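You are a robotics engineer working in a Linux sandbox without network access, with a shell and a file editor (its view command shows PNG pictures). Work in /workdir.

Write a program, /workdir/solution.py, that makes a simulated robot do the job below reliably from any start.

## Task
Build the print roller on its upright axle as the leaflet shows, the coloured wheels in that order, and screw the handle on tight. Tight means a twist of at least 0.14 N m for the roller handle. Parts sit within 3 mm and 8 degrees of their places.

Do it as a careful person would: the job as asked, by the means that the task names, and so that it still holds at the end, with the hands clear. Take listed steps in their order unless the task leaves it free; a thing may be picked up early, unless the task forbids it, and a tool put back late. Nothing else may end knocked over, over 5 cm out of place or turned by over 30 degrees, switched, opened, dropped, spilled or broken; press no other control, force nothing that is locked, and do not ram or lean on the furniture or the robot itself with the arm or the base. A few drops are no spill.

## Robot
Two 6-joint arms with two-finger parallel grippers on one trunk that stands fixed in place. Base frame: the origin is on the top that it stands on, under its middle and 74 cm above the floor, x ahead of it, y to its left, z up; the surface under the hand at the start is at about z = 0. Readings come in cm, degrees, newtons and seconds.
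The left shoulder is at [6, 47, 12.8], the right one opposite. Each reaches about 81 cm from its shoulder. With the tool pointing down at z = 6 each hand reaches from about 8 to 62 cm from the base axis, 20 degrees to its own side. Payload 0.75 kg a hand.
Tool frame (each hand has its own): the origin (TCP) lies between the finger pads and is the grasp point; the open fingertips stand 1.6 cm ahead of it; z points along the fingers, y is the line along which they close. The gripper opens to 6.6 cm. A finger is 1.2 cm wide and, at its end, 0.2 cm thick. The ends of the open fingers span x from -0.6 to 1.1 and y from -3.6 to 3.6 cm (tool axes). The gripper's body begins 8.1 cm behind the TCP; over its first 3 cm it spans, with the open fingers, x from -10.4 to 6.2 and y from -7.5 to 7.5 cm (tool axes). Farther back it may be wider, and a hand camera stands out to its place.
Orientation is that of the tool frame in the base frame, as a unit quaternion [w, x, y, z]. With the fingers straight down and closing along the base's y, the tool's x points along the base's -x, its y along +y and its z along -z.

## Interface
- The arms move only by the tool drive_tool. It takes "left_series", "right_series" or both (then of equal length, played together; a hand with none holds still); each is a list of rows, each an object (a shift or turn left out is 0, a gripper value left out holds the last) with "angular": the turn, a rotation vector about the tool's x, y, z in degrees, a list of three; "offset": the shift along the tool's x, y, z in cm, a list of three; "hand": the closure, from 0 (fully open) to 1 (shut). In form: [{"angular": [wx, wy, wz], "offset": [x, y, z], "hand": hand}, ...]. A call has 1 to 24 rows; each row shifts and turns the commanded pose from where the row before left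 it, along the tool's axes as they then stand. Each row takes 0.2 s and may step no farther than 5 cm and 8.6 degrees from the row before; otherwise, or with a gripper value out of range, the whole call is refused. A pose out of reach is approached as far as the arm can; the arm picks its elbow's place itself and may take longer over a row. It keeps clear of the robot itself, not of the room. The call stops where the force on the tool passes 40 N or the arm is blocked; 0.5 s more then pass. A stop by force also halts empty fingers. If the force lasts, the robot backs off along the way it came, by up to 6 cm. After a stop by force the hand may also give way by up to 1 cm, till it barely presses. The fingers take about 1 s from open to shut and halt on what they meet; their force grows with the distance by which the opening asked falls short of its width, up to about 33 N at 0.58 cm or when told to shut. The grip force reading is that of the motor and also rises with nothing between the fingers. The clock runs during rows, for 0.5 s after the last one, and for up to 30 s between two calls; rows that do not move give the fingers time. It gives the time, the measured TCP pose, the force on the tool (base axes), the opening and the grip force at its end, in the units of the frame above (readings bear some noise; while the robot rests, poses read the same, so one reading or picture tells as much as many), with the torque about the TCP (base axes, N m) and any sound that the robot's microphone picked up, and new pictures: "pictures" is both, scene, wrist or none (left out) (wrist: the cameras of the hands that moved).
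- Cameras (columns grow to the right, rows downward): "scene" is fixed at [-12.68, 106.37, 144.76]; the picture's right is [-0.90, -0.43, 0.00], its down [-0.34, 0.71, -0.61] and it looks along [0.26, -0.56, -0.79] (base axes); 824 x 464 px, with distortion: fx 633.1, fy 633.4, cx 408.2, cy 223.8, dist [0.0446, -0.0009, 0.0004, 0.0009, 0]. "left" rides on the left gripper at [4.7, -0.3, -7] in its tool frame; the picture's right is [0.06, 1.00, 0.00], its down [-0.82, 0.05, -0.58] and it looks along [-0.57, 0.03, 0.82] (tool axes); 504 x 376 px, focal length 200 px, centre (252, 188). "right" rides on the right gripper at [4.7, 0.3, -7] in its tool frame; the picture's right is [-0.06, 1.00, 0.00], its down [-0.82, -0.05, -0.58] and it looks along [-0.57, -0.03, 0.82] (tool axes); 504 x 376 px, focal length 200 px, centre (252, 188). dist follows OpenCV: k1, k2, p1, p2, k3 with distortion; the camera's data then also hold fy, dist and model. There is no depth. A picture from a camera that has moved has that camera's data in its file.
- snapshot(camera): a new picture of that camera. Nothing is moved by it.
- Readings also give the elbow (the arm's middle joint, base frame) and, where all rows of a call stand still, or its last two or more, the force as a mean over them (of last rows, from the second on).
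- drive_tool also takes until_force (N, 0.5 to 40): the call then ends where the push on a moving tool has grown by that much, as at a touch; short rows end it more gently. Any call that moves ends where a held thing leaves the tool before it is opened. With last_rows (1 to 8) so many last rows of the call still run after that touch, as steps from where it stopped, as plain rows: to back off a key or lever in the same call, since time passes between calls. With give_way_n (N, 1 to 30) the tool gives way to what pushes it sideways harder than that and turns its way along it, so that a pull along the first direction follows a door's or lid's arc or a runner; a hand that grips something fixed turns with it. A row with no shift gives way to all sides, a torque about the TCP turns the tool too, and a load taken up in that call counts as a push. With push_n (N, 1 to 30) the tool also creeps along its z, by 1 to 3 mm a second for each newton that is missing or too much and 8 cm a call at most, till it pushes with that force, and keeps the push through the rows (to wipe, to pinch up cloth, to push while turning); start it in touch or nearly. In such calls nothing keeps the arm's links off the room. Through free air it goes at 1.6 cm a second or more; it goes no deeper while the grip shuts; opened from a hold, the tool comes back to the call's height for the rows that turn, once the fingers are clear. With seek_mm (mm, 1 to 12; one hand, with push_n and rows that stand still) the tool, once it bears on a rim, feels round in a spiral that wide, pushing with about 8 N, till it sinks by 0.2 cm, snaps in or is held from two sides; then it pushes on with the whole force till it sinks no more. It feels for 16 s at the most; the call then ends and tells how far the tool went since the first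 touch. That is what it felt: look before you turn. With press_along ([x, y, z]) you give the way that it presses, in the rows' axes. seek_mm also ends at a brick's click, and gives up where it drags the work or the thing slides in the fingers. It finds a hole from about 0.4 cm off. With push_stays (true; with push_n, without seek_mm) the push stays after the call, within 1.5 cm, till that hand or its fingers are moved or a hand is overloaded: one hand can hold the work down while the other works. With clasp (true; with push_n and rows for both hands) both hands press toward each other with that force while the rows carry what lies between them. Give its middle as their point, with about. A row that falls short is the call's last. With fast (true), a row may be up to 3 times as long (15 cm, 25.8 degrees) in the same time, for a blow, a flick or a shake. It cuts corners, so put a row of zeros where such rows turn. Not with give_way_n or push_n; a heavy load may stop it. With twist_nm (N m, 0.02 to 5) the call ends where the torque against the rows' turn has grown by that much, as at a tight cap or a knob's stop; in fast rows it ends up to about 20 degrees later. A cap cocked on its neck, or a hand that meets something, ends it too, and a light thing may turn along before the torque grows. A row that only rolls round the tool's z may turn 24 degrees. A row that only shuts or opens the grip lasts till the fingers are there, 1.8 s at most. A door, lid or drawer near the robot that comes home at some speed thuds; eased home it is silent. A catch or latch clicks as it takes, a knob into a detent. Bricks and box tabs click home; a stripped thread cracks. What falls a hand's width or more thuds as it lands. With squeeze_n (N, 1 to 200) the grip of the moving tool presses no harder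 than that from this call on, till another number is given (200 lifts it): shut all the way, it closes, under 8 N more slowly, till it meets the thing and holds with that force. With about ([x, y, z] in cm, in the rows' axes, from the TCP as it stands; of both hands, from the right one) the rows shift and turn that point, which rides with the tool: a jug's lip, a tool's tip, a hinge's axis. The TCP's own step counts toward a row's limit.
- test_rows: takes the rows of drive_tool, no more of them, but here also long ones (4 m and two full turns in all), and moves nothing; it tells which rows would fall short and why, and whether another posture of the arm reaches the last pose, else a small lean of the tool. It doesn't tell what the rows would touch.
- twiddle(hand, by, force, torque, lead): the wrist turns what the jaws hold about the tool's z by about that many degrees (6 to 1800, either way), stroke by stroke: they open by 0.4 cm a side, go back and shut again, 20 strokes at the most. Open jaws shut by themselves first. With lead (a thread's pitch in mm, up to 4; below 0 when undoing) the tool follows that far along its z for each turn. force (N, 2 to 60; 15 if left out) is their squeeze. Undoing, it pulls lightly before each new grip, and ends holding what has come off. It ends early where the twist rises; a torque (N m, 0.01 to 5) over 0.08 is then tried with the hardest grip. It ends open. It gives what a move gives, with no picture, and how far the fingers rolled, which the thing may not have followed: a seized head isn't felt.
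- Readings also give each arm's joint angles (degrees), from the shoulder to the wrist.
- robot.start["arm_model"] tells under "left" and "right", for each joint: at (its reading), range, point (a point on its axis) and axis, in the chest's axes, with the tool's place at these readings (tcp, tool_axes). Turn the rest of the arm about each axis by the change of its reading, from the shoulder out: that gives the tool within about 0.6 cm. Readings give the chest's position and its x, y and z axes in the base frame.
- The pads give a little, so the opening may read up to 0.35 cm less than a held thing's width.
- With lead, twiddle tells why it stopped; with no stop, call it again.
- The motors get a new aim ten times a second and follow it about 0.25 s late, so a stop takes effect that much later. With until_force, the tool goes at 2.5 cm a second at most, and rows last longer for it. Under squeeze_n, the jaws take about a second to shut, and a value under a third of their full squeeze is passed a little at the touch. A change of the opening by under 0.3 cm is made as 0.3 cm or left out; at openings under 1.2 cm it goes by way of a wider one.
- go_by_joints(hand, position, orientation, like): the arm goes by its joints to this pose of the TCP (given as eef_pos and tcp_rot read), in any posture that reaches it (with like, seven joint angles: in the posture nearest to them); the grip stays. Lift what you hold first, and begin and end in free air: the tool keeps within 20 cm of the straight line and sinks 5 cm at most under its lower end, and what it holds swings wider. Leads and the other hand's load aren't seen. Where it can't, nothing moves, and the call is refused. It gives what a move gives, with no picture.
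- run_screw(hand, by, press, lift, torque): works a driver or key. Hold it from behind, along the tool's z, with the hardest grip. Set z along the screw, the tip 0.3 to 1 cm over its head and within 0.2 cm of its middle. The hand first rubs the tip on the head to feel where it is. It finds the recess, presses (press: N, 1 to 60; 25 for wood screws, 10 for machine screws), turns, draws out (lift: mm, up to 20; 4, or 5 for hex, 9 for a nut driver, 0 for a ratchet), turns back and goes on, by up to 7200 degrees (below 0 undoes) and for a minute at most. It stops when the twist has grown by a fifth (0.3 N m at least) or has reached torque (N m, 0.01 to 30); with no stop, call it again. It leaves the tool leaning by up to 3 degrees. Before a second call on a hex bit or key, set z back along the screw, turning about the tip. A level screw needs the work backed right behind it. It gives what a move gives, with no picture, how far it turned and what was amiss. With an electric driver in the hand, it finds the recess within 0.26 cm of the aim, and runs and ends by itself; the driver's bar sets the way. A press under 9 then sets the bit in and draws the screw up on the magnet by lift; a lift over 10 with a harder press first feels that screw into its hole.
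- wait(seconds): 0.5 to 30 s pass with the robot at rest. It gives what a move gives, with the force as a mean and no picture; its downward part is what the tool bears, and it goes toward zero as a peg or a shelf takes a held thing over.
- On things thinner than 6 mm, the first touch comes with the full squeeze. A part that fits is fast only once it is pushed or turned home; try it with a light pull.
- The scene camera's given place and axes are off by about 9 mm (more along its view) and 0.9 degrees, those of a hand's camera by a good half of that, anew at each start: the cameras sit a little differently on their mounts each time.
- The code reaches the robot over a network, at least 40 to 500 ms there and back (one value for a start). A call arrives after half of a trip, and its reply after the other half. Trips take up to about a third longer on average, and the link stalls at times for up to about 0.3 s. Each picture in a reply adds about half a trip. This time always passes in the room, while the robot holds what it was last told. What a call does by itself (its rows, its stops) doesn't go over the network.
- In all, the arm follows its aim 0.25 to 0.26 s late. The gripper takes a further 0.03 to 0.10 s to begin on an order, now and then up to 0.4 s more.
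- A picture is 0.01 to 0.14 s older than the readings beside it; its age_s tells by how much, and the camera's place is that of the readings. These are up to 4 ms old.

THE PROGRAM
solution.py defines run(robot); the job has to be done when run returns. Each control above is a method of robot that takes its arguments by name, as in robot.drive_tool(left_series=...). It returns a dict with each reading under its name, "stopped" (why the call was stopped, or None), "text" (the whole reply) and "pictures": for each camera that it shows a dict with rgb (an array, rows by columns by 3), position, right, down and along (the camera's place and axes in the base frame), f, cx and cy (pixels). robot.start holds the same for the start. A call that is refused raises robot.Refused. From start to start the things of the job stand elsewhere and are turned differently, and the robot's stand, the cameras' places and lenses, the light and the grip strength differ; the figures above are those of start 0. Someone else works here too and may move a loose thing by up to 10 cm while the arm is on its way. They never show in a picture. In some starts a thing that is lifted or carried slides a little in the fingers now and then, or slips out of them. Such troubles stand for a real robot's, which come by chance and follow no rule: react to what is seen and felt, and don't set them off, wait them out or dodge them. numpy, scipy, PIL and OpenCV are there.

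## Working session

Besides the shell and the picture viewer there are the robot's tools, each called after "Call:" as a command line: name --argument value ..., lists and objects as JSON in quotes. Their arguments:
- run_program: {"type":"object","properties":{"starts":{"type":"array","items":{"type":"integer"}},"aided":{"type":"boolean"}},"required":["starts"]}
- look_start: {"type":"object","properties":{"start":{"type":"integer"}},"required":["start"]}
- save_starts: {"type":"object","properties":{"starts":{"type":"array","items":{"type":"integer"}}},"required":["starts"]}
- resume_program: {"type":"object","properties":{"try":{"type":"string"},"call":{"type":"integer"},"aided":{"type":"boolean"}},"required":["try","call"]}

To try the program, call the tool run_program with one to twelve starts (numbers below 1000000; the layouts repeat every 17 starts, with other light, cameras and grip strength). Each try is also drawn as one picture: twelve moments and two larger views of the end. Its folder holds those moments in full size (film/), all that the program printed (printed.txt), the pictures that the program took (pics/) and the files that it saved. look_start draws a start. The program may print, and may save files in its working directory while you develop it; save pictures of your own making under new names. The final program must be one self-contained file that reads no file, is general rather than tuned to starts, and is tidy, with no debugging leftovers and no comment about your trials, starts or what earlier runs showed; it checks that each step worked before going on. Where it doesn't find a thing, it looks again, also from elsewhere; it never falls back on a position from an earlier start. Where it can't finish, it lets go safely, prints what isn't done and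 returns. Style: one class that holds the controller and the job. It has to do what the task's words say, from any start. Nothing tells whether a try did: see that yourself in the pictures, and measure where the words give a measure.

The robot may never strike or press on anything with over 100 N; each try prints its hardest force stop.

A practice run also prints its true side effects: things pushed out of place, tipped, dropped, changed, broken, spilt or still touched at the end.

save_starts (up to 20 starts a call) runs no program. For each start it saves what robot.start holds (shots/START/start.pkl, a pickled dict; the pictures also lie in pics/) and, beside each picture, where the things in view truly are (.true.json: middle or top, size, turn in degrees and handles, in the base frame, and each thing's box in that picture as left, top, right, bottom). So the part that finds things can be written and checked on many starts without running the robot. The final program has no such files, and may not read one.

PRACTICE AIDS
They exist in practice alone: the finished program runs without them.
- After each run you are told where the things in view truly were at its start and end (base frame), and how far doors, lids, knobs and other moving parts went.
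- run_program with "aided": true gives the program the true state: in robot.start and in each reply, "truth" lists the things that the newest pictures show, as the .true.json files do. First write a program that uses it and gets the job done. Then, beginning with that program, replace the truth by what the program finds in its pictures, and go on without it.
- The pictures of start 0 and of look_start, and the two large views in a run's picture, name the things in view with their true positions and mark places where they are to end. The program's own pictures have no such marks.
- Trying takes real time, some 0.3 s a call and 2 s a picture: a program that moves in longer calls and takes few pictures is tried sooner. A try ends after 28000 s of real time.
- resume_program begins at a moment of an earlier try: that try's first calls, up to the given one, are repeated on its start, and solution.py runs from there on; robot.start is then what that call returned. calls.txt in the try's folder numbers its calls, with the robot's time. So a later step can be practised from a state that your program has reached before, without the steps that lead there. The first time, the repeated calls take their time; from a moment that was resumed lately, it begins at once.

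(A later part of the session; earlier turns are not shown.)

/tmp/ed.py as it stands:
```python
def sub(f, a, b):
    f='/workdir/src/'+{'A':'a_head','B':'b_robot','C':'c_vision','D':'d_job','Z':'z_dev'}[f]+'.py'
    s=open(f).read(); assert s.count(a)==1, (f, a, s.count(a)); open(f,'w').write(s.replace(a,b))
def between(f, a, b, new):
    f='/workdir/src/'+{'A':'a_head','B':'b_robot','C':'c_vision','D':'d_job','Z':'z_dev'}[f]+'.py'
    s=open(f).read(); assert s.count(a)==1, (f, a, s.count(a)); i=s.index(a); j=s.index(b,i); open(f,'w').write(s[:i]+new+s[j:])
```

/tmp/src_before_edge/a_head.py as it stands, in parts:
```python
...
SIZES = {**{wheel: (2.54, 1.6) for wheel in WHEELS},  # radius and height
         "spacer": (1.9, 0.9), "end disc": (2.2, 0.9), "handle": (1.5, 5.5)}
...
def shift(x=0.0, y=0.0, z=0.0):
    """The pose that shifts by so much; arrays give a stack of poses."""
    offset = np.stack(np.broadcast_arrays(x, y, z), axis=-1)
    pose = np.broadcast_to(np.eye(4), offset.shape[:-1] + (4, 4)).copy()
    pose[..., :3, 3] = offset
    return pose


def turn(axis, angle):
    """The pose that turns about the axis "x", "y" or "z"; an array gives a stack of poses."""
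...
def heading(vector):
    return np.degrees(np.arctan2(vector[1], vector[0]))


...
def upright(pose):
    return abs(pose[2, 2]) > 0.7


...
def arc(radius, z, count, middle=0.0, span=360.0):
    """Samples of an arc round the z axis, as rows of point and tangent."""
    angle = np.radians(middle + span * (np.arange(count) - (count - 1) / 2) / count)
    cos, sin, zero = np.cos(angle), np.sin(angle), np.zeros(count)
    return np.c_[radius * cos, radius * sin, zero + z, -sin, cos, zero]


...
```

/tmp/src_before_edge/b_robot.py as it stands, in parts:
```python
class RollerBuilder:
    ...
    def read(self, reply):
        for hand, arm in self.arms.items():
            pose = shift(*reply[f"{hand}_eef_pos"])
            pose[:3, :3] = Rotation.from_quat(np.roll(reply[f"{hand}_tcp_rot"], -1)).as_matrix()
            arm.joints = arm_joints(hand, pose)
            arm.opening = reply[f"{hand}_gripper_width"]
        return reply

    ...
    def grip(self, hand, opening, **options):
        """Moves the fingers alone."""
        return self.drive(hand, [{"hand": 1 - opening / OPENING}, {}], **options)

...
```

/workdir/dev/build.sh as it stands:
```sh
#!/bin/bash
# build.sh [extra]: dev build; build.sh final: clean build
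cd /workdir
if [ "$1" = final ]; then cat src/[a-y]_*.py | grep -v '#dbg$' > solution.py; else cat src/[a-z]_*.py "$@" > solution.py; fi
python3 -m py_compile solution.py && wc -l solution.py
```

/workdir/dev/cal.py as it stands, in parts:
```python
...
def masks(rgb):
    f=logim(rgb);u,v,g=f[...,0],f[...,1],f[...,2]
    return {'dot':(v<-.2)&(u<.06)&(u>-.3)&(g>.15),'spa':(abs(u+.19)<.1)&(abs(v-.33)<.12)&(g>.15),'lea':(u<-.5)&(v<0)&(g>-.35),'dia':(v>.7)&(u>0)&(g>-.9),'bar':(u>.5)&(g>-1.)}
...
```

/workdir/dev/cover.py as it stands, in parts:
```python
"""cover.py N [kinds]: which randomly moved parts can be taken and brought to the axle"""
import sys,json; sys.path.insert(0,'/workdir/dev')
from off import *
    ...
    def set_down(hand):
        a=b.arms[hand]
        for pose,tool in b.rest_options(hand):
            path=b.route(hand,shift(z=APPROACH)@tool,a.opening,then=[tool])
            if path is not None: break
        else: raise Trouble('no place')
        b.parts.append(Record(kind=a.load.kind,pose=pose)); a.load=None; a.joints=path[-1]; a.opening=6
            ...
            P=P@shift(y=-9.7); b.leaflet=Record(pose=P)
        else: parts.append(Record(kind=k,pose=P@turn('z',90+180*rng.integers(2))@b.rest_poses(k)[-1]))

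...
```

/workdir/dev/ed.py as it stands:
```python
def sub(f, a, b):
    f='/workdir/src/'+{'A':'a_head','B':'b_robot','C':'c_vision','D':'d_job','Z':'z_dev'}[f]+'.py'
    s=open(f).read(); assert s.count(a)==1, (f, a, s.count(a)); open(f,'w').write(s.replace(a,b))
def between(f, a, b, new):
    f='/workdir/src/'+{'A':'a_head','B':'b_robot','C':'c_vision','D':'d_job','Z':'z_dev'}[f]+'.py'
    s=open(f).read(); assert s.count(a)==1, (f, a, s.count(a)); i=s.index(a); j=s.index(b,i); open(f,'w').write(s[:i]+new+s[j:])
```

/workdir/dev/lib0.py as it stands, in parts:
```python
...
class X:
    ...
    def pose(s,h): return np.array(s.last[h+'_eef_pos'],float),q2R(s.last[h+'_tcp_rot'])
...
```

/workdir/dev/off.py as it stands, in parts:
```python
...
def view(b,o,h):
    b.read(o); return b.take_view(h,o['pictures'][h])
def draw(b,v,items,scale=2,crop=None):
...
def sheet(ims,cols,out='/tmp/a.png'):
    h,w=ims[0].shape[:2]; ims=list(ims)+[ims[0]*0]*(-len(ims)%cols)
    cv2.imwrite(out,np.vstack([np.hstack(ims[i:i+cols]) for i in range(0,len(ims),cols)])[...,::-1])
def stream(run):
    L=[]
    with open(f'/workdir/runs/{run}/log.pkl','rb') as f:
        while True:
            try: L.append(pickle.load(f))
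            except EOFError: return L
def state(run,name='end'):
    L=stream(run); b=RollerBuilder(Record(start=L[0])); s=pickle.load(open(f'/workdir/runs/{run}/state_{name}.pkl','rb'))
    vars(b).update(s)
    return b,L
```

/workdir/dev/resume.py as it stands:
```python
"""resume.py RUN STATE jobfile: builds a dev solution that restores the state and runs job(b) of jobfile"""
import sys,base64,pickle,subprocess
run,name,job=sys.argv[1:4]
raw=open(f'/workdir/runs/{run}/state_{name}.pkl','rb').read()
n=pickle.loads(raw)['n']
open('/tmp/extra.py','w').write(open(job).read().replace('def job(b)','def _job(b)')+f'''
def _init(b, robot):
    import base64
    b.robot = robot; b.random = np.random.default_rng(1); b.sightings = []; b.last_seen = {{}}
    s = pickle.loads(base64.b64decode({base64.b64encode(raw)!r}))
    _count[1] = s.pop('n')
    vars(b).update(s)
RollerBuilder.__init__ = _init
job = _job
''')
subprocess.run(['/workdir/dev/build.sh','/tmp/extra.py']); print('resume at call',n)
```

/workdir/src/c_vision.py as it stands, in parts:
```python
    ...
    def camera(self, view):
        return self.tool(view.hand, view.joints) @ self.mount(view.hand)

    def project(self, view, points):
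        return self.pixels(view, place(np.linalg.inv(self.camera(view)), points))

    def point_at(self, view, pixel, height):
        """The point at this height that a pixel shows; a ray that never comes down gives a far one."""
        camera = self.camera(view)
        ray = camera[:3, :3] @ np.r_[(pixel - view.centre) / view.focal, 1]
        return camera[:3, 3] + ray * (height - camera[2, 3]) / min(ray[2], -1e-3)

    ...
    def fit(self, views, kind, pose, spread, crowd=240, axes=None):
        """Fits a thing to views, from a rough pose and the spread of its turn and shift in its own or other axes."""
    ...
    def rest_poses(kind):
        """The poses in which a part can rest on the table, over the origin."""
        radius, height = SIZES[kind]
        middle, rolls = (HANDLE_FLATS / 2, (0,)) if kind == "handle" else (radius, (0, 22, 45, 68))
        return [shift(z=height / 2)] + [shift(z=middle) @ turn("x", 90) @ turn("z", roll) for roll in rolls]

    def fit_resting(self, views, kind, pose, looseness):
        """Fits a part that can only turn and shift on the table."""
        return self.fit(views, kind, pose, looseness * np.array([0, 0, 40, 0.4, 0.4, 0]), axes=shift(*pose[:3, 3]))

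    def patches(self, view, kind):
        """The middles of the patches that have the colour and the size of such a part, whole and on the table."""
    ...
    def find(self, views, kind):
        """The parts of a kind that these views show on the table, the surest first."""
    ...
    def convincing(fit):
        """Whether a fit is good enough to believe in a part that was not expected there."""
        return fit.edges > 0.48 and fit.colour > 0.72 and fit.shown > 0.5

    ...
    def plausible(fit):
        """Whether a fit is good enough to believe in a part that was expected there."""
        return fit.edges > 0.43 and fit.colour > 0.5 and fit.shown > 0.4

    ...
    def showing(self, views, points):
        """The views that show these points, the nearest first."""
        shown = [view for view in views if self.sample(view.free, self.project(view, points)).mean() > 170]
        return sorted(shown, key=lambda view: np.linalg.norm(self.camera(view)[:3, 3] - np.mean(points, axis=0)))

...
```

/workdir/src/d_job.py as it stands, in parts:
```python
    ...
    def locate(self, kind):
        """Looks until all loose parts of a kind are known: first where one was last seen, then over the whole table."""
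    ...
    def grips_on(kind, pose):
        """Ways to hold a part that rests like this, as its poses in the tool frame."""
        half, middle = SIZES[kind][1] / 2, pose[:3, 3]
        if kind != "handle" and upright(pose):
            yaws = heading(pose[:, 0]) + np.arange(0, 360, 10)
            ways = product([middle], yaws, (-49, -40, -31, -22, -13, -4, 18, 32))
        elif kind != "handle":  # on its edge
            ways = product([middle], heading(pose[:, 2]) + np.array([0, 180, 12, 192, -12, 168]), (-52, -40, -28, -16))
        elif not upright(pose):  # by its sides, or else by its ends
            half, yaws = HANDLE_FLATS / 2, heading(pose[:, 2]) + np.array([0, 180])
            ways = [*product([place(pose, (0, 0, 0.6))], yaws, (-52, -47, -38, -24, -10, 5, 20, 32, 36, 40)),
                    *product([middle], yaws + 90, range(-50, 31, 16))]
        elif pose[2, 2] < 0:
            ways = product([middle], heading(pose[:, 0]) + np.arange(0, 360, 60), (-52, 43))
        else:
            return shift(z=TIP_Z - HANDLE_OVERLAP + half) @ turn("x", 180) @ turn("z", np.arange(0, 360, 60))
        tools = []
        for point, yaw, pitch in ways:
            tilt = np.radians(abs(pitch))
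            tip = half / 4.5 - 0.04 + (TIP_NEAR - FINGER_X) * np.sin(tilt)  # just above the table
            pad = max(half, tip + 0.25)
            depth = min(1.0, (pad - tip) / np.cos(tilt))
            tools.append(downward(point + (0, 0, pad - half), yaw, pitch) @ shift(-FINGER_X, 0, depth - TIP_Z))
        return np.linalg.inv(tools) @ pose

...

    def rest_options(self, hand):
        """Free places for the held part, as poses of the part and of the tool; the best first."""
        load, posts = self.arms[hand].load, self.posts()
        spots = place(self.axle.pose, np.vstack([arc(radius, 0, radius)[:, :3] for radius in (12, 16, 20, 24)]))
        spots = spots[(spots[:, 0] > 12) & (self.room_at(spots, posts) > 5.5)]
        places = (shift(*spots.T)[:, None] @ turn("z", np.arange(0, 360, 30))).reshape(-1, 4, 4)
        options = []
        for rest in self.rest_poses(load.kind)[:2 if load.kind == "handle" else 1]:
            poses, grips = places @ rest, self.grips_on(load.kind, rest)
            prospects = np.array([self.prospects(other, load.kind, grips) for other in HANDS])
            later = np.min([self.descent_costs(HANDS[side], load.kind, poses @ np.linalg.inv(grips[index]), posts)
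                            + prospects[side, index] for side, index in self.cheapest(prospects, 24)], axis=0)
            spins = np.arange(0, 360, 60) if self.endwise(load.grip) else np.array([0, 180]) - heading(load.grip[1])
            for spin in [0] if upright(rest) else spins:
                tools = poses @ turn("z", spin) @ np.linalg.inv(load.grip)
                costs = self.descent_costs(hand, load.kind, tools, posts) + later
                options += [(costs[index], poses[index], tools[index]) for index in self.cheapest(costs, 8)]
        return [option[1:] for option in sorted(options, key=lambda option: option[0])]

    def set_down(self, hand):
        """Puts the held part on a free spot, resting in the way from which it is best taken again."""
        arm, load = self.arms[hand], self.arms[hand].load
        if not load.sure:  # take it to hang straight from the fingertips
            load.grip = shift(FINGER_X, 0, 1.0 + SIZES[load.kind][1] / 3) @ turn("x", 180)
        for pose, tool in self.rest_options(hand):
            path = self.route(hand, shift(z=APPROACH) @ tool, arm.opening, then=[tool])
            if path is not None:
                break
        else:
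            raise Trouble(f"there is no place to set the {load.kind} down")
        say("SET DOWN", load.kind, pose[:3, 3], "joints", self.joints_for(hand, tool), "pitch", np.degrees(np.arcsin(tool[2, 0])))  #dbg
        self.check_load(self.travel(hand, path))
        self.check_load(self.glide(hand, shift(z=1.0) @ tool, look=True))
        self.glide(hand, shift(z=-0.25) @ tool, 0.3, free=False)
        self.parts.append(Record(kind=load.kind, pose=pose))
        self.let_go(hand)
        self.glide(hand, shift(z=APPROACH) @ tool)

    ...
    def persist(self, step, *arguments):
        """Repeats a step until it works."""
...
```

```bash
cd /workdir; cat > /tmp/t8.py <<'EOF'
import sys; sys.path.insert(0,'/workdir/dev')
from off import *
b,_=state('026_start3'); L=stream('030_start3')
V=[view(b,o,list(o['pictures'])[0]) for o in L[1:] if o['n']<=308 and o.get('pictures')]
P=shift(28.57,13.25,1.9)@turn('z',heading((.16,.99))+90)@turn('x',90); ims=[]
for i,v in enumerate(V):
    if b.showing([v],P[None,:3,3]):
        e=max((b.fit_resting([v],'spacer',P@turn('z',r),.3) for r in (0,22,45,68)),key=lambda f:f.score)
        f=b.fit_resting([v],'spacer',shift(*b.point_at(v,b.project(v,P[:3,3]),.45)),1.1)
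        print(i,[p[:2] for p in b.patches(v,'spacer') if np.linalg.norm(p-P[:3,3])<5],'edge',round(e.edges,2),round(e.colour,2),'flat',round(f.edges,2),round(f.colour,2),'dist',round(np.linalg.norm(b.camera(v)[:3,3]-P[:3,3])))
        im=draw(b,v,[('spacer',e.pose)],3,150); v.rgb=np.dstack([v.masks['spacer']]*3).astype(np.float32); ims.append(np.vstack([im,draw(b,v,[('spacer',e.pose)],3,150)]))
sheet(ims,11)
for W in (V[:3],V[3:]):
  print([(p.pose[:3,3],p.pose[:3,2],round(p.fit.edges,2),round(p.fit.colour,2),len(p.views)) for p in b.find(W,'spacer')])
EOF
python3 /tmp/t8.py | sed 's/np.float64//g; s/array//g'
```

```text
0 [] edge 0.47 0.0 flat 0.48 0.0 dist 32
1 [([28.08, 12.41])] edge 0.69 0.79 flat 0.54 0.53 dist 27
2 [] edge 0.67 0.46 flat 0.59 0.52 dist 29
3 [([27.83, 11.87])] edge 0.64 0.9 flat 0.5 0.94 dist 41
6 [([27.7, 12. ])] edge 0.69 0.64 flat 0.61 0.64 dist 36
7 [([27.36, 11.8 ])] edge 0.65 0.58 flat 0.66 0.87 dist 39
8 [([27.23, 12.34])] edge 0.71 0.63 flat 0.54 0.52 dist 33
9 [([27.55, 11.94])] edge 0.68 0.62 flat 0.59 0.76 dist 40
14 [] edge 0.64 0.2 flat 0.67 0.44 dist 59
[(([40.74, 14.97,  0.45]), ([0., 0., 1.]), (0.84), (0.94), 2), (([28.41, 35.39,  0.45]), ([0., 0., 1.]), (0.8), (0.94), 1)]
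[(([40.72, 14.92,  0.45]), ([0., 0., 1.]), (0.87), (0.94), 6), (([28.46, 35.62,  0.45]), ([0., 0., 1.]), (0.85), (0.94), 3), (([27.91, 11.86,  0.45]), ([0., 0., 1.]), (0.65), (0.87), 5)]
```

View /tmp/a.png

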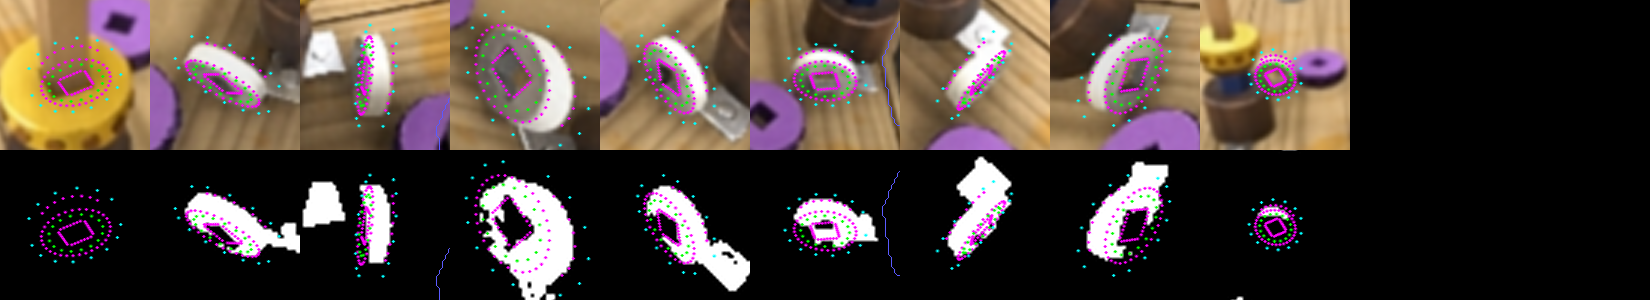

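```bash
cd /workdir; python3 - <<'EOF'
import sys; sys.path.insert(0,'dev')
from ed import *
between('C','''                on_edge = kind''','''                    parts.append''','''                if kind == "handle" or upright(fit.pose):
                    found = self.convincing(fit)
                else:  # on its edge a disc has its face in the shade, and in a single view the stud looks the same
                    found = len(seen) > 1 and self.plausible(fit) and fit.edges > 0.58
                if found:
''')
EOF
python3 /tmp/t8.py | tail -2 | sed 's/np.float64//g; s/array//g'
cat > /tmp/job.py <<'EOF'

def job(b):
    b.last_seen['spacer'] = np.array([26., 8, 0])
    loose = b.loose
    take = b.take
    def only_near(kind):
        b.locate(kind)
        b.loose = lambda k: [p for p in loose(k) if k != 'spacer' or min(np.linalg.norm(p.pose[:2, 3] - q) for q in ((40.8, 15), (28.5, 35.6))) > 1]
        locate, b.locate = b.locate, lambda k: None
        confirm = b.confirm
        def conf(v, p):
            b.loose, b.locate = loose, locate
            return confirm(v, p)
        b.confirm = conf
        try: return take(kind)
        finally: b.loose, b.locate, b.confirm = loose, locate, confirm
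    b.take = only_near
    b.persist(b.add_disc, 'spacer')
    b.persist(b.withdraw)
EOF
python3 dev/resume.py 026_start3 end /tmp/job.py
```

```text
[(([40.74, 14.97,  0.45]), ([0., 0., 1.]), (0.84), (0.94), 2), (([28.41, 35.39,  0.45]), ([0., 0., 1.]), (0.8), (0.94), 1)]
[(([40.72, 14.92,  0.45]), ([0., 0., 1.]), (0.87), (0.94), 6), (([28.46, 35.62,  0.45]), ([0., 0., 1.]), (0.85), (0.94), 3), (([28.58, 13.1 ,  1.9 ]), ([-0.09, -1.  ,  0.  ]), (0.68), (0.65), 5)]
1588 solution.py
resume at call 263
```

Call:
resume_program --try "026_start3" --call 263

```text
start 3: the program crashed; ended at 1127 s after 135 calls; force stops 0; side effects: roller spacer1 is still touched; picture: runs/031_start3/film.png
truly, at the start (base frame, cm): dot print wheel middle [11.1, 11.4, 0.8], turned 85.0 degrees; spacer middle [36.6, 27.4, 0.5], turned -165.0 degrees; leaf print wheel middle [4.8, 31.2, 0.8], turned -138.0 degrees; spacer middle [26.4, 28.6, 0.5], turned 43.0 degrees; bar print wheel middle [22.8, -4.6, 0.8], turned -6.0 degrees; spacer middle [40.8, 15.0, 0.5], turned -156.0 degrees; diamond print wheel middle [32.5, 16.2, 0.8], turned -45.0 degrees; end disc middle [37.7, 5.9, 0.5], turned 10.0 degrees; roller handle middle [24.6, -26.5, 1.3], turned 0.0 degrees; roller axle middle [26.0, 8.0, 9.6], turned -90.0 degrees; leaflet middle [58.3, 31.1, 13.3], turned -100.0 degrees
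truly, at the end (base frame, cm): dot print wheel middle [26.0, 8.0, 7.9], turned 179.0 degrees; spacer middle [28.5, 35.7, 0.5], turned 124.0 degrees; leaf print wheel middle [4.8, 31.2, 0.8], turned -138.0 degrees; spacer middle [28.9, 13.3, 8.4], turned -8.0 degrees; bar print wheel middle [22.8, -4.6, 0.8], turned -6.0 degrees; spacer middle [40.8, 15.0, 0.5], turned -156.0 degrees; diamond print wheel middle [32.6, 16.2, 0.8], turned -44.0 degrees; end disc middle [37.7, 5.9, 0.5], turned 10.0 degrees; roller handle middle [24.6, -26.5, 1.3], turned 0.0 degrees; roller axle middle [26.0, 8.0, 9.6], turned -90.0 degrees; leaflet middle [58.3, 31.1, 13.3], turned -100.0 degrees
File "solution.py", line 1556, in run
    job(b)
    ~~~^^^
  File "solution.py", line 1578, in _job
    b.persist(b.add_disc, 'spacer')
    ~~~~~~~~~^^^^^^^^^^^^^^^^^^^^^^
  File "solution.py", line 1486, in persist
    raise Stuck(reason)
<run_path>.Stuck: there is no place to set the spacer down

Traceback (most recent call last):
  File "solution.py", line 1559, in run
    dump_state(b, 'end')
    ~~~~~~~~~~^^^^^^^^^^
  File "solution.py", line 1550, in dump_state
    pickle.dump(dict({k: v for k, v in vars(b).items() if k != 'robot'}, n=_count[1]), open('state_%s.pkl' % name, 'wb'))
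    ~~~~~~~~~~~^^^^^^^^^^^^^^^^^^^^^^^^^^^^^^^^^^^^^^^^^^^^^^^^^^^^^^^^^^^^^^^^^^^^^^^^^^^^^^^^^^^^^^^^^^^^^^^^^^^^^^^^^^
AttributeError: Can't get local object '_job.<locals>.only_near'
```

```bash
cd /workdir; grep -v -e follow -e nudge runs/031_start3/out.txt | head -40 | cut -c1-190; ls runs/031_start3/*.jpg | wc -l
```

```text
[308] new place spacer [28.69 13.17  1.9 ] 0.65 0.65
[312] TAKE spacer [28.69 13.17  1.9 ] left cost 3.19 joints [-34.05  20.17 121.54 -67.75  55.32 130.69] pitch -52.0
[314] confirm spacer 0.52 0.84 0.88 moved [ 1.68  1.68 -0.    0.12 -0.12  0.18]
[315] confirm spacer 0.61 0.35 1.0 moved [ 1.77  1.77 -0.   -0.04  0.04 -0.05]
[315] TROUBLE the spacer is not where it was
[327] new place spacer [28.59 13.38  1.9 ] 0.71 0.54
[328] TAKE spacer [28.59 13.38  1.9 ] left cost 3.75 joints [-36.17  15.31 130.41 -82.38  45.23 133.35] pitch -52.0
[330] confirm spacer 0.54 0.75 0.87 moved [ 0.   -0.5  -0.   -0.01  0.   -0.01]
[331] confirm spacer 0.58 0.46 1.0 moved [0.   2.51 0.   0.03 0.   0.02]
[331] TROUBLE the spacer is not where it was
[377] new place spacer [28.65 13.14  1.9 ] 0.64 0.62
[381] TAKE spacer [28.65 13.14  1.9 ] left cost 5.28 joints [-44.86  14.47 116.04 -34.4   44.53  90.87] pitch -28.0
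[383] confirm spacer 0.69 0.87 1.0 moved [-0.69 -0.28 -0.   -0.04  0.1  -0.13]
[384] confirm spacer 0.63 0.93 1.0 moved [ 1.18  0.48 -0.   -0.01  0.02  0.05]
[384] height 0.16
[386] gripped 3.72 [-0.   -0.07 -0.08]
[387] load 0.67 0.82 1.0 change [-0.86  0.03  0.33 -0.06  0.04  0.  ]
[387] mounting inf 62.29 [0.36 0.01 1.36]
[387] TROUBLE there is no place to set the spacer down
[388] mounting inf 62.29 [0.36 0.01 1.36]
[388] TROUBLE there is no place to set the spacer down
[389] mounting inf 62.29 [0.36 0.01 1.36]
[389] TROUBLE there is no place to set the spacer down
[390] mounting inf 62.29 [0.36 0.01 1.36]
[390] TROUBLE there is no place to set the spacer down
[391] mounting inf 62.29 [0.36 0.01 1.36]
[391] TROUBLE there is no place to set the spacer down
[392] mounting inf 62.29 [0.36 0.01 1.36]
[392] TROUBLE there is no place to set the spacer down
[393] mounting inf 62.29 [0.36 0.01 1.36]
[393] TROUBLE there is no place to set the spacer down
[394] mounting inf 62.29 [0.36 0.01 1.36]
[394] TROUBLE there is no place to set the spacer down
[395] mounting inf 62.29 [0.36 0.01 1.36]
[395] TROUBLE there is no place to set the spacer down
[396] mounting inf 62.29 [0.36 0.01 1.36]
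[396] TROUBLE there is no place to set the spacer down
[397] mounting inf 62.29 [0.36 0.01 1.36]
[397] TROUBLE there is no place to set the spacer down
[398] mounting inf 62.29 [0.36 0.01 1.36]
7
```

```bash
cd /workdir; python3 - <<'EOF'
import sys; sys.path.insert(0,'dev')
from ed import *
sub('D','(-52, -40, -28, -16))','(-34, -20, -6))')
sub('D','''    def rest_options(self, hand):
        """Free places for the held part, as poses of the part and of the tool; the best first."""
        load, posts = self.arms[hand].load, self.posts()
''','''    def rest_options(self, hand, lean):
        """Free places for the held part, the best first: its pose at rest, and the tool's with the part leaning so."""
        load, posts = self.arms[hand].load, self.posts()
        radius, height = SIZES[load.kind]
        rise = shift(z=max(radius, height / 2) * np.sin(np.radians(abs(lean))))
        to_tool = np.linalg.inv(load.grip) @ shift(*load.grip[:3, 3]) @ turn("y", lean) @ shift(*-load.grip[:3, 3])
''')
sub('D','np.vstack([arc(radius, 0, radius)[:, :3] for radius in (12, 16, 20, 24)])','np.vstack([arc(ring, 0, ring)[:, :3] for ring in (12, 16, 20, 24)])')
sub('D','tools = poses @ turn("z", spin) @ np.linalg.inv(load.grip)\n','tools = rise @ poses @ turn("z", spin) @ to_tool\n')
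sub('D','        for pose, tool in self.rest_options(hand):\n','        for pose, tool in (option for lean in (0, -30, 30, -55, 55) for option in self.rest_options(hand, lean)):\n')
s=open('dev/cover.py').read().replace('b.rest_options(hand)','(o for lean in (0,-30,30,-55,55) for o in b.rest_options(hand,lean))').replace('b.rest_poses(k)[-1]',"b.rest_poses(k)[int(k=='handle')]")
open('dev/cover.py','w').write(s)
EOF
sed -i 's/^    b.persist(b.withdraw)/    b.persist(b.withdraw)\n    for k in ("take", "loose", "locate", "confirm"): vars(b).pop(k, None)/' /tmp/job.py
python3 dev/resume.py 026_start3 end /tmp/job.py
```

```text
1592 solution.py
resume at call 263
```

Call:
resume_program --try "026_start3" --call 263

```text
start 3: the program ran to its end; ended at 944 s after 83 calls; force stops 0; side effects: none; picture: runs/032_start3/film.png
truly, at the start (base frame, cm): dot print wheel middle [11.1, 11.4, 0.8], turned 85.0 degrees; spacer middle [36.6, 27.4, 0.5], turned -165.0 degrees; leaf print wheel middle [4.8, 31.2, 0.8], turned -138.0 degrees; spacer middle [26.4, 28.6, 0.5], turned 43.0 degrees; bar print wheel middle [22.8, -4.6, 0.8], turned -6.0 degrees; spacer middle [40.8, 15.0, 0.5], turned -156.0 degrees; diamond print wheel middle [32.5, 16.2, 0.8], turned -45.0 degrees; end disc middle [37.7, 5.9, 0.5], turned 10.0 degrees; roller handle middle [24.6, -26.5, 1.3], turned 0.0 degrees; roller axle middle [26.0, 8.0, 9.6], turned -90.0 degrees; leaflet middle [58.3, 31.1, 13.3], turned -100.0 degrees
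truly, at the end (base frame, cm): dot print wheel middle [26.0, 8.0, 7.9], turned 179.0 degrees; spacer middle [28.5, 35.7, 0.5], turned 124.0 degrees; leaf print wheel middle [4.8, 31.2, 0.8], turned -138.0 degrees; spacer middle [26.0, 8.0, 9.2], turned 0.0 degrees; bar print wheel middle [22.8, -4.6, 0.8], turned -6.0 degrees; spacer middle [40.8, 15.0, 0.5], turned -156.0 degrees; diamond print wheel middle [32.6, 16.2, 0.8], turned -44.0 degrees; end disc middle [37.7, 5.9, 0.5], turned 10.0 degrees; roller handle middle [24.6, -26.5, 1.3], turned 0.0 degrees; leaflet middle [58.3, 31.1, 13.3], turned -100.0 degrees; roller axle middle [26.0, 8.0, 9.6], turned -90.0 degrees
```

```bash
cd /workdir; grep -v -e follow -e nudge runs/032_start3/out.txt | head -40 | cut -c1-170
```

```text
[308] new place spacer [28.66 13.12  1.9 ] 0.67 0.67
[312] TAKE spacer [28.66 13.12  1.9 ] left cost 4.82 joints [-41.78  15.49 117.2  -43.75  46.59 103.31] pitch -34.0
[314] confirm spacer 0.7 0.87 1.0 moved [ 1.09  2.69 -0.    0.09 -0.03  0.16]
[315] confirm spacer 0.64 0.94 1.0 moved [ 1.14  2.82 -0.    0.05 -0.02 -0.05]
[315] height 0.1
[318] gripped 3.72 [-0.06 -0.   -0.2 ]
[319] load 0.64 0.52 1.0 change [ 0.2   0.22  2.99 -0.05 -0.07  0.01]
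[319] mounting inf 55.83 [0.32 0.01 1.3 ]
[320] SET DOWN spacer [29.05 27.73  0.45] joints [-39.21  22.48 105.16   0.42  81.48  20.13] pitch 25.21
[321] load 0.76 0.94 1.0 change [-1.02 -0.2   2.96  0.01  0.01 -0.02]
[322] load 0.78 0.94 1.0 change [-0.82 -0.43  2.51 -0.01 -0.01 -0.02]
[326] TAKE spacer [29.05 27.73  0.45] left cost 0.01 joints [-39.36   3.91 129.76  -0.94  44.84  54.1 ] pitch -4.0
[327] confirm spacer 0.85 0.94 1.0 moved [ 0.    0.   10.66  0.13  0.11  0.  ]
[328] confirm spacer 0.82 0.94 1.0 moved [ 0.    0.    9.06 -0.04  0.02  0.  ]
[328] height 0.12
[330] gripped 3.65 [ 0.06 -0.04  0.  ]
[331] load 0.72 0.94 1.0 change [ 0.87 -0.8   0.26 -0.    0.   -0.06]
[331] mounting 0.01 -3.06 [0.32 0.01 1.3 ]
[334] load 0.68 0.94 1.0 change [ 0.53  0.2  -0.7   0.05  0.02 -0.01]
[335] lower 18.9 0.0 [-0.01  0.08  0.09]
[337] load 0.69 0.94 1.0 change [ 0.52  0.11  0.11 -0.    0.01 -0.04]
[338] lower 17.45 0.0 [ 0.04 -0.05 -0.11]
[339] lower 15.7 0 [-0.06  0.02 -0.01]
[340] lower 9.09 0 [-0.09 -0.03  0.1 ]
[342] SEATED spacer 0.61 0.64 1.0 [ 0.    0.   -0.    0.    0.06  0.  ]
[346] cpu 18.25
```

```bash
cd /workdir; export OMP_NUM_THREADS=1; (python3 dev/surveytest.py 0/2 > /tmp/o0 2>&1 & python3 dev/surveytest.py 1/2 > /tmp/o1 2>&1; wait); cat /tmp/o0 /tmp/o1 | sed 's/np.float64//g; s/array//g' | grep -v "OK .* weak \[\] false \[\]"; cat /tmp/o0 /tmp/o1 | awk '{print $7, $9, $11}' | sort -n | awk '{a+=$1;p+=$2;c+=$3;n++} END{print n,a/n,p/n,c/n}'; dev/build.sh
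```

```text
018_start16 BAD 9 leaflet True axle 0.13 parts 17.51 cpu 15 weak [] false [('spacer', (0.81), (0.94), 7, ([13., 30.]))]
022_start18 OK  9 leaflet True axle 0.16 parts 0.15 cpu 10 weak [('end disc', (0.53), (0.94), 4)] false []
025_start50 BAD 9 leaflet True axle 0.11 parts 17.50 cpu 14 weak [] false [('spacer', (0.82), (0.94), 7, ([13., 30.]))]
025_start24 OK  9 leaflet True axle 0.14 parts 0.18 cpu 10 weak [('purple wheel', (0.69), (0.78), 7)] false []
026_start5 OK  9 leaflet True axle 0.23 parts 0.25 cpu 9 weak [('purple wheel', (0.73), (0.79), 3)] false []
027_start101 BAD 9 leaflet True axle 0.07 parts 17.47 cpu 9 weak [] false [('spacer', (0.78), (0.94), 7, ([13., 30.]))]
027_start109 OK  9 leaflet True axle 0.19 parts 0.24 cpu 12 weak [('purple wheel', (0.71), (0.76), 7)] false []
029_start203 BAD 9 leaflet True axle 0.09 parts 17.47 cpu 13 weak [] false [('spacer', (0.85), (0.94), 7, ([13., 30.]))]
029_start211 OK  9 leaflet True axle 0.20 parts 0.20 cpu 11 weak [('purple wheel', (0.68), (0.76), 7)] false []
56 0.15375 1.44268 11.6429
1563 solution.py
```

Call:
run_program --starts '[300,301,302,303,304,305,306,307,308,309,310,311]'

```text
start 300: the program ran to its end; ended at 813 s after 368 calls; force stops 0; side effects: none; picture: runs/033_start300/film.png
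truly, at the start (base frame, cm): dot print wheel middle [21.3, 2.3, 0.8], turned -100.0 degrees; spacer middle [5.0, 13.9, 0.5], turned -169.0 degrees; leaf print wheel middle [36.0, -2.9, 0.8], turned 140.0 degrees; spacer middle [25.5, 20.8, 0.5], turned -172.0 degrees; bar print wheel middle [36.1, -17.7, 0.8], turned 19.0 degrees; spacer middle [27.9, 7.7, 0.5], turned -177.0 degrees; diamond print wheel middle [10.7, -5.3, 0.8], turned -147.0 degrees; end disc middle [9.8, -33.9, 0.5], turned 141.0 degrees; roller handle middle [11.8, -15.2, 1.3], turned 133.0 degrees; roller axle middle [26.0, -7.0, 9.6], turned -90.0 degrees
truly, at the end (base frame, cm): dot print wheel middle [26.0, -7.0, 7.9], turned -95.0 degrees; leaf print wheel middle [26.0, -7.0, 10.4], turned 176.0 degrees; bar print wheel middle [26.0, -7.0, 12.9], turned 85.0 degrees; diamond print wheel middle [26.0, -7.0, 15.3], turned 86.0 degrees; end disc middle [26.0, -7.0, 16.6], turned -92.0 degrees; roller handle middle [26.0, -7.0, 19.9], turned -152.0 degrees; roller axle middle [26.0, -7.0, 9.6], turned -94.0 degrees
The roller is built and its handle is tight.

start 301: the program ran to its end; ended at 1020 s after 558 calls; force stops 0; side effects: none; picture: runs/033_start301/film.png
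truly, at the start (base frame, cm): dot print wheel middle [24.2, -1.7, 0.8], turned -24.0 degrees; spacer middle [38.4, -10.2, 0.5], turned -1.0 degrees; leaf print wheel middle [14.4, 20.8, 0.8], turned -88.0 degrees; spacer middle [41.4, 7.2, 0.5], turned -49.0 degrees; bar print wheel middle [39.0, -19.0, 0.8], turned 115.0 degrees; spacer middle [33.6, 27.7, 0.5], turned -103.0 degrees; diamond print wheel middle [17.8, -16.6, 0.8], turned 16.0 degrees; end disc middle [41.8, -3.6, 0.5], turned -45.0 degrees; roller handle middle [19.2, -23.5, 1.3], turned 6.0 degrees; roller axle middle [31.0, -12.0, 9.6], turned -90.0 degrees
truly, at the end (base frame, cm): dot print wheel middle [31.0, -12.0, 7.9], turned -177.0 degrees; leaf print wheel middle [31.0, -12.0, 10.4], turned 3.0 degrees; spacer middle [41.4, 7.2, 0.5], turned -49.0 degrees; bar print wheel middle [39.0, -19.0, 0.8], turned 115.0 degrees; spacer middle [31.2, -11.8, 17.1], turned -163.0 degrees; diamond print wheel middle [17.8, -16.6, 0.8], turned 16.0 degrees; end disc middle [41.8, -3.6, 0.5], turned -45.0 degrees; roller handle middle [19.2, -23.5, 1.3], turned 6.0 degrees; roller axle middle [31.0, -12.0, 9.6], turned -88.0 degrees
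Not finished, as a spacer cannot be found. Parts not on the axle: red wheel, purple wheel, spacer, spacer, end disc, handle. The handle is not screwed home.

start 302: the program ran to its end; ended at 1088 s after 537 calls; force stops 0; side effects: none; picture: runs/033_start302/film.png
truly, at the start (base frame, cm): dot print wheel middle [13.3, -25.0, 0.8], turned -62.0 degrees; spacer middle [26.3, 1.2, 0.5], turned 102.0 degrees; leaf print wheel middle [38.6, 7.3, 0.8], turned -97.0 degrees; spacer middle [37.6, 16.4, 0.5], turned -19.0 degrees; bar print wheel middle [13.9, 5.6, 0.8], turned -32.0 degrees; spacer middle [41.7, 42.3, 0.5], turned 44.0 degrees; diamond print wheel middle [32.3, 24.8, 0.8], turned 26.0 degrees; end disc middle [32.7, -18.4, 0.5], turned -74.0 degrees; roller handle middle [49.0, 3.0, 1.3], turned -53.0 degrees; roller axle middle [31.0, 8.0, 9.6], turned -90.0 degrees; leaflet middle [57.2, 31.6, 13.3], turned -93.0 degrees
truly, at the end (base frame, cm): dot print wheel middle [31.0, 8.0, 7.9], turned 177.0 degrees; leaf print wheel middle [31.0, 8.0, 10.4], turned -4.0 degrees; bar print wheel middle [31.0, 8.0, 12.9], turned 83.0 degrees; diamond print wheel middle [31.0, 8.0, 15.3], turned -4.0 degrees; end disc middle [31.0, 8.0, 16.6], turned -94.0 degrees; roller handle middle [31.0, 8.0, 19.9], turned -155.0 degrees; leaflet middle [57.2, 31.6, 13.3], turned -93.0 degrees
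The roller is built and its handle is tight.

start 303: the program ran to its end; ended at 765 s after 348 calls; force stops 0; side effects: none; picture: runs/033_start303/film.png
truly, at the start (base frame, cm): dot print wheel middle [51.5, -21.9, 0.8], turned 159.0 degrees; spacer middle [34.2, 13.4, 0.5], turned 29.0 degrees; leaf print wheel middle [16.8, -3.4, 0.8], turned 124.0 degrees; spacer middle [20.5, 27.1, 0.5], turned -133.0 degrees; bar print wheel middle [5.5, -23.4, 0.8], turned -142.0 degrees; spacer middle [25.6, 13.0, 0.5], turned -151.0 degrees; diamond print wheel middle [45.0, -2.1, 0.8], turned 56.0 degrees; end disc middle [21.6, -27.3, 0.5], turned 156.0 degrees; roller handle middle [34.4, -20.4, 1.3], turned -121.0 degrees; roller axle middle [31.0, -2.0, 9.6], turned -90.0 degrees
truly, at the end (base frame, cm): dot print wheel middle [31.0, -2.0, 7.9], turned 176.0 degrees; leaf print wheel middle [31.0, -2.0, 10.4], turned 88.0 degrees; spacer middle [31.0, -2.0, 14.1], turned 176.0 degrees; bar print wheel middle [31.0, -2.0, 12.9], turned 87.0 degrees; diamond print wheel middle [31.0, -2.0, 15.3], turned 83.0 degrees; end disc middle [31.0, -2.0, 16.6], turned 177.0 degrees; roller handle middle [31.0, -2.0, 19.9], turned 86.0 degrees
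The roller is built and its handle is tight.

start 304: the program ran to its end; ended at 891 s after 362 calls; force stops 0; side effects: none; picture: runs/033_start304/film.png
truly, at the start (base frame, cm): dot print wheel middle [18.0, -5.8, 0.8], turned 45.0 degrees; spacer middle [40.8, 27.8, 0.5], turned 9.0 degrees; leaf print wheel middle [26.1, 15.5, 0.8], turned -104.0 degrees; spacer middle [26.2, 43.2, 0.5], turned 103.0 degrees; bar print wheel middle [30.0, -26.8, 0.8], turned 25.0 degrees; spacer middle [41.8, 2.0, 0.5], turned -69.0 degrees; diamond print wheel middle [32.4, 33.2, 0.8], turned -49.0 degrees; end disc middle [19.2, 7.2, 0.5], turned 110.0 degrees; roller handle middle [40.2, -4.9, 1.3], turned -19.0 degrees; roller axle middle [31.0, 3.0, 9.6], turned -90.0 degrees; leaflet middle [61.2, 27.4, 13.3], turned -92.0 degrees
truly, at the end (base frame, cm): dot print wheel middle [31.0, 3.0, 7.9], turned -6.0 degrees; spacer middle [31.0, 3.0, 11.6], turned 176.0 degrees; leaf print wheel middle [31.0, 3.0, 10.4], turned -5.0 degrees; spacer middle [31.0, 3.0, 9.1], turned 173.0 degrees; bar print wheel middle [31.0, 3.0, 12.9], turned 84.0 degrees; spacer middle [31.0, 3.0, 14.1], turned -6.0 degrees; diamond print wheel middle [31.0, 3.0, 15.3], turned -96.0 degrees; end disc middle [31.0, 3.0, 16.6], turned 174.0 degrees; roller handle middle [31.0, 3.0, 19.9], turned -34.0 degrees; leaflet middle [61.2, 27.4, 13.3], turned -92.0 degrees
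The roller is built and its handle is tight.

start 305: the program ran to its end; ended at 732 s after 330 calls; force stops 0; side effects: none; picture: runs/033_start305/film.png
truly, at the start (base frame, cm): dot print wheel middle [40.3, -29.8, 0.8], turned -20.0 degrees; spacer middle [13.3, 29.6, 0.5], turned -148.0 degrees; leaf print wheel middle [38.1, 27.5, 0.8], turned 125.0 degrees; spacer middle [24.1, 11.8, 0.5], turned -25.0 degrees; bar print wheel middle [20.5, -6.0, 0.8], turned 88.0 degrees; spacer middle [27.8, 39.4, 0.5], turned 122.0 degrees; diamond print wheel middle [34.3, -5.9, 0.8], turned -59.0 degrees; end disc middle [30.2, 18.7, 0.5], turned -65.0 degrees; roller handle middle [55.3, -23.8, 1.3], turned -148.0 degrees; roller axle middle [31.0, 8.0, 9.6], turned -90.0 degrees
truly, at the end (base frame, cm): dot print wheel middle [31.0, 8.0, 7.9], turned -94.0 degrees; leaf print wheel middle [31.0, 8.0, 10.4], turned 86.0 degrees; bar print wheel middle [31.0, 8.0, 12.9], turned 177.0 degrees; diamond print wheel middle [31.0, 8.0, 15.3], turned -92.0 degrees; end disc middle [31.0, 8.0, 16.6], turned -2.0 degrees; roller handle middle [31.0, 8.0, 19.9], turned 86.0 degrees; leaflet middle [60.9, 31.5, 13.3], turned -91.0 degrees; roller axle middle [31.0, 8.0, 9.6], turned -93.0 degrees
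The roller is built and its handle is tight.

start 306: the program ran to its end; ended at 845 s after 370 calls; force stops 0; side effects: none; picture: runs/033_start306/film.png
truly, at the start (base frame, cm): dot print wheel middle [44.9, 6.3, 0.8], turned 152.0 degrees; spacer middle [41.6, 25.5, 0.5], turned -69.0 degrees; leaf print wheel middle [29.6, 38.0, 0.8], turned -53.0 degrees; spacer middle [26.3, 17.6, 0.5], turned 174.0 degrees; bar print wheel middle [23.6, -2.3, 0.8], turned -66.0 degrees; spacer middle [26.6, 25.5, 0.5], turned -61.0 degrees; diamond print wheel middle [43.8, 16.3, 0.8], turned -66.0 degrees; end disc middle [17.7, -16.6, 0.5], turned 27.0 degrees; roller handle middle [36.9, -9.1, 1.3], turned -56.0 degrees; roller axle middle [31.0, 3.0, 9.6], turned -90.0 degrees
truly, at the end (base frame, cm): dot print wheel middle [31.0, 3.0, 7.9], turned -95.0 degrees; leaf print wheel middle [31.0, 3.0, 10.4], turned -95.0 degrees; bar print wheel middle [31.0, 3.0, 12.9], turned -97.0 degrees; diamond print wheel middle [31.0, 3.0, 15.3], turned -95.0 degrees; end disc middle [31.0, 3.0, 16.6], turned -93.0 degrees; roller handle middle [31.0, 3.0, 19.9], turned -33.0 degrees
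The roller is built and its handle is tight.

start 307: the program ran to its end; ended at 849 s after 373 calls; force stops 0; side effects: none; picture: runs/033_start307/film.png
truly, at the start (base frame, cm): dot print wheel middle [21.2, -12.4, 0.8], turned 91.0 degrees; spacer middle [16.9, 25.9, 0.5], turned -165.0 degrees; leaf print wheel middle [21.5, 4.7, 0.8], turned -64.0 degrees; spacer middle [19.3, 15.9, 0.5], turned -74.0 degrees; bar print wheel middle [42.1, -4.6, 0.8], turned 40.0 degrees; spacer middle [44.4, 15.4, 0.5], turned 174.0 degrees; diamond print wheel middle [41.8, 32.7, 0.8], turned -151.0 degrees; end disc middle [44.7, -20.9, 0.5], turned -62.0 degrees; roller handle middle [36.2, -16.5, 1.3], turned -145.0 degrees; roller axle middle [31.0, 8.0, 9.6], turned -90.0 degrees; leaflet middle [61.9, 31.1, 13.3], turned -94.0 degrees
truly, at the end (base frame, cm): dot print wheel middle [31.0, 8.0, 7.9], turned -4.0 degrees; leaf print wheel middle [31.0, 8.0, 10.4], turned -5.0 degrees; bar print wheel middle [31.0, 8.0, 12.9], turned 85.0 degrees; diamond print wheel middle [31.0, 8.0, 15.3], turned 175.0 degrees; end disc middle [31.0, 8.0, 16.6], turned 85.0 degrees; roller handle middle [31.0, 8.0, 19.9], turned 86.0 degrees; roller axle middle [31.0, 8.0, 9.6], turned -94.0 degrees; leaflet middle [61.9, 31.1, 13.3], turned -94.0 degrees
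The roller is built and its handle is tight.

start 308: the program ran to its end; ended at 959 s after 374 calls; force stops 0; side effects: none; picture: runs/033_start308/film.png
truly, at the start (base frame, cm): dot print wheel middle [9.1, -6.2, 0.8], turned 53.0 degrees; spacer middle [35.4, 17.3, 0.5], turned -109.0 degrees; leaf print wheel middle [16.5, 3.5, 0.8], turned 96.0 degrees; spacer middle [20.6, 30.1, 0.5], turned -151.0 degrees; bar print wheel middle [32.3, -22.5, 0.8], turned 68.0 degrees; spacer middle [45.7, 40.3, 0.5], turned 105.0 degrees; diamond print wheel middle [28.7, 27.4, 0.8], turned -149.0 degrees; end disc middle [33.8, -8.1, 0.5], turned 21.0 degrees; roller handle middle [42.3, 9.6, 1.3], turned -33.0 degrees; roller axle middle [31.0, 8.0, 9.6], turned -90.0 degrees; leaflet middle [62.6, 25.3, 13.3], turned -99.0 degrees
truly, at the end (base frame, cm): dot print wheel middle [31.0, 8.0, 7.9], turned -4.0 degrees; spacer middle [31.0, 8.0, 14.1], turned 176.0 degrees; leaf print wheel middle [31.0, 8.0, 10.4], turned 176.0 degrees; spacer middle [31.0, 8.0, 11.6], turned 176.0 degrees; bar print wheel middle [31.0, 8.0, 12.9], turned -94.0 degrees; spacer middle [31.0, 8.0, 9.1], turned -94.0 degrees; diamond print wheel middle [31.0, 8.0, 15.3], turned 176.0 degrees; end disc middle [31.0, 8.0, 16.6], turned -4.0 degrees; roller handle middle [31.0, 8.0, 19.9], turned 87.0 degrees; roller axle middle [31.0, 8.0, 9.6], turned -94.0 degrees; leaflet middle [62.6, 25.3, 13.3], turned -99.0 degrees
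The roller is built and its handle is tight.

start 309: the program ran to its end; ended at 782 s after 335 calls; force stops 0; side effects: none; picture: runs/033_start309/film.png
truly, at the start (base frame, cm): dot print wheel middle [11.1, 11.4, 0.8], turned 85.0 degrees; spacer middle [36.6, 27.4, 0.5], turned -165.0 degrees; leaf print wheel middle [4.8, 31.2, 0.8], turned -138.0 degrees; spacer middle [26.4, 28.6, 0.5], turned 43.0 degrees; bar print wheel middle [22.8, -4.6, 0.8], turned -6.0 degrees; spacer middle [40.8, 15.0, 0.5], turned -156.0 degrees; diamond print wheel middle [32.5, 16.2, 0.8], turned -45.0 degrees; end disc middle [37.7, 5.9, 0.5], turned 10.0 degrees; roller handle middle [24.6, -26.5, 1.3], turned 0.0 degrees; roller axle middle [26.0, 8.0, 9.6], turned -90.0 degrees; leaflet middle [58.3, 31.1, 13.3], turned -100.0 degrees
truly, at the end (base frame, cm): dot print wheel middle [26.0, 8.0, 7.9], turned 177.0 degrees; leaf print wheel middle [26.0, 8.0, 10.4], turned -4.0 degrees; bar print wheel middle [26.0, 8.0, 12.9], turned -5.0 degrees; spacer middle [26.0, 8.0, 14.1], turned 179.0 degrees; diamond print wheel middle [26.0, 8.0, 15.3], turned -94.0 degrees; end disc middle [26.0, 8.0, 16.6], turned -2.0 degrees; roller handle middle [26.0, 8.0, 19.9], turned -33.0 degrees; leaflet middle [58.3, 31.1, 13.3], turned -100.0 degrees; roller axle middle [26.0, 8.0, 9.6], turned -93.0 degrees
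The roller is built and its handle is tight.

start 310: the program ran to its end; ended at 795 s after 350 calls; force stops 0; side effects: none; picture: runs/033_start310/film.png
truly, at the start (base frame, cm): dot print wheel middle [24.8, -28.0, 0.8], turned 70.0 degrees; spacer middle [19.6, 27.2, 0.5], turned -158.0 degrees; leaf print wheel middle [25.9, 16.3, 0.8], turned 74.0 degrees; spacer middle [44.2, 10.3, 0.5], turned -10.0 degrees; bar print wheel middle [12.9, 5.7, 0.8], turned -133.0 degrees; spacer middle [27.9, 32.1, 0.5], turned 132.0 degrees; diamond print wheel middle [31.3, -5.3, 0.8], turned -66.0 degrees; end disc middle [25.8, -19.9, 0.5], turned -107.0 degrees; roller handle middle [20.3, -3.8, 1.3], turned 82.0 degrees; roller axle middle [26.0, 8.0, 9.6], turned -90.0 degrees; leaflet middle [59.8, 21.8, 13.3], turned -86.0 degrees
truly, at the end (base frame, cm): dot print wheel middle [26.0, 8.0, 7.9], turned -96.0 degrees; leaf print wheel middle [26.0, 8.0, 10.4], turned -5.0 degrees; bar print wheel middle [26.0, 8.0, 12.9], turned -95.0 degrees; diamond print wheel middle [26.0, 8.0, 15.3], turned -97.0 degrees; end disc middle [26.0, 8.0, 16.6], turned 174.0 degrees; roller handle middle [26.0, 8.0, 19.9], turned -35.0 degrees; roller axle middle [26.0, 8.0, 9.6], turned -94.0 degrees; leaflet middle [59.8, 21.8, 13.3], turned -86.0 degrees
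The roller is built and its handle is tight.

start 311: the program ran to its end; ended at 734 s after 321 calls; force stops 0; side effects: none; picture: runs/033_start311/film.png
truly, at the start (base frame, cm): dot print wheel middle [25.5, 18.8, 0.8], turned 5.0 degrees; spacer middle [31.4, 48.3, 0.5], turned 171.0 degrees; leaf print wheel middle [34.6, 7.1, 0.8], turned -60.0 degrees; spacer middle [10.4, 30.0, 0.5], turned 167.0 degrees; bar print wheel middle [26.0, -6.5, 0.8], turned 59.0 degrees; spacer middle [30.1, 41.7, 0.5], turned 111.0 degrees; diamond print wheel middle [10.2, 4.4, 0.8], turned -82.0 degrees; end disc middle [10.0, -30.6, 0.5], turned 56.0 degrees; roller handle middle [44.6, -14.2, 1.3], turned -19.0 degrees; roller axle middle [21.0, 8.0, 9.6], turned -90.0 degrees; leaflet middle [52.1, 30.1, 13.3], turned -95.0 degrees
truly, at the end (base frame, cm): dot print wheel middle [21.0, 8.0, 7.9], turned 176.0 degrees; spacer middle [21.0, 8.0, 11.6], turned -94.0 degrees; leaf print wheel middle [21.0, 8.0, 10.4], turned 88.0 degrees; spacer middle [21.0, 8.0, 14.1], turned -95.0 degrees; bar print wheel middle [21.0, 8.0, 12.9], turned -8.0 degrees; spacer middle [21.0, 8.0, 9.1], turned -96.0 degrees; diamond print wheel middle [21.0, 8.0, 15.3], turned -3.0 degrees; end disc middle [21.0, 8.0, 16.6], turned -5.0 degrees; roller handle middle [21.0, 8.0, 19.9], turned 25.0 degrees; leaflet middle [52.1, 30.1, 13.3], turned -95.0 degrees; roller axle middle [21.0, 8.0, 9.6], turned -94.0 degrees
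The roller is built and its handle is tight.
```

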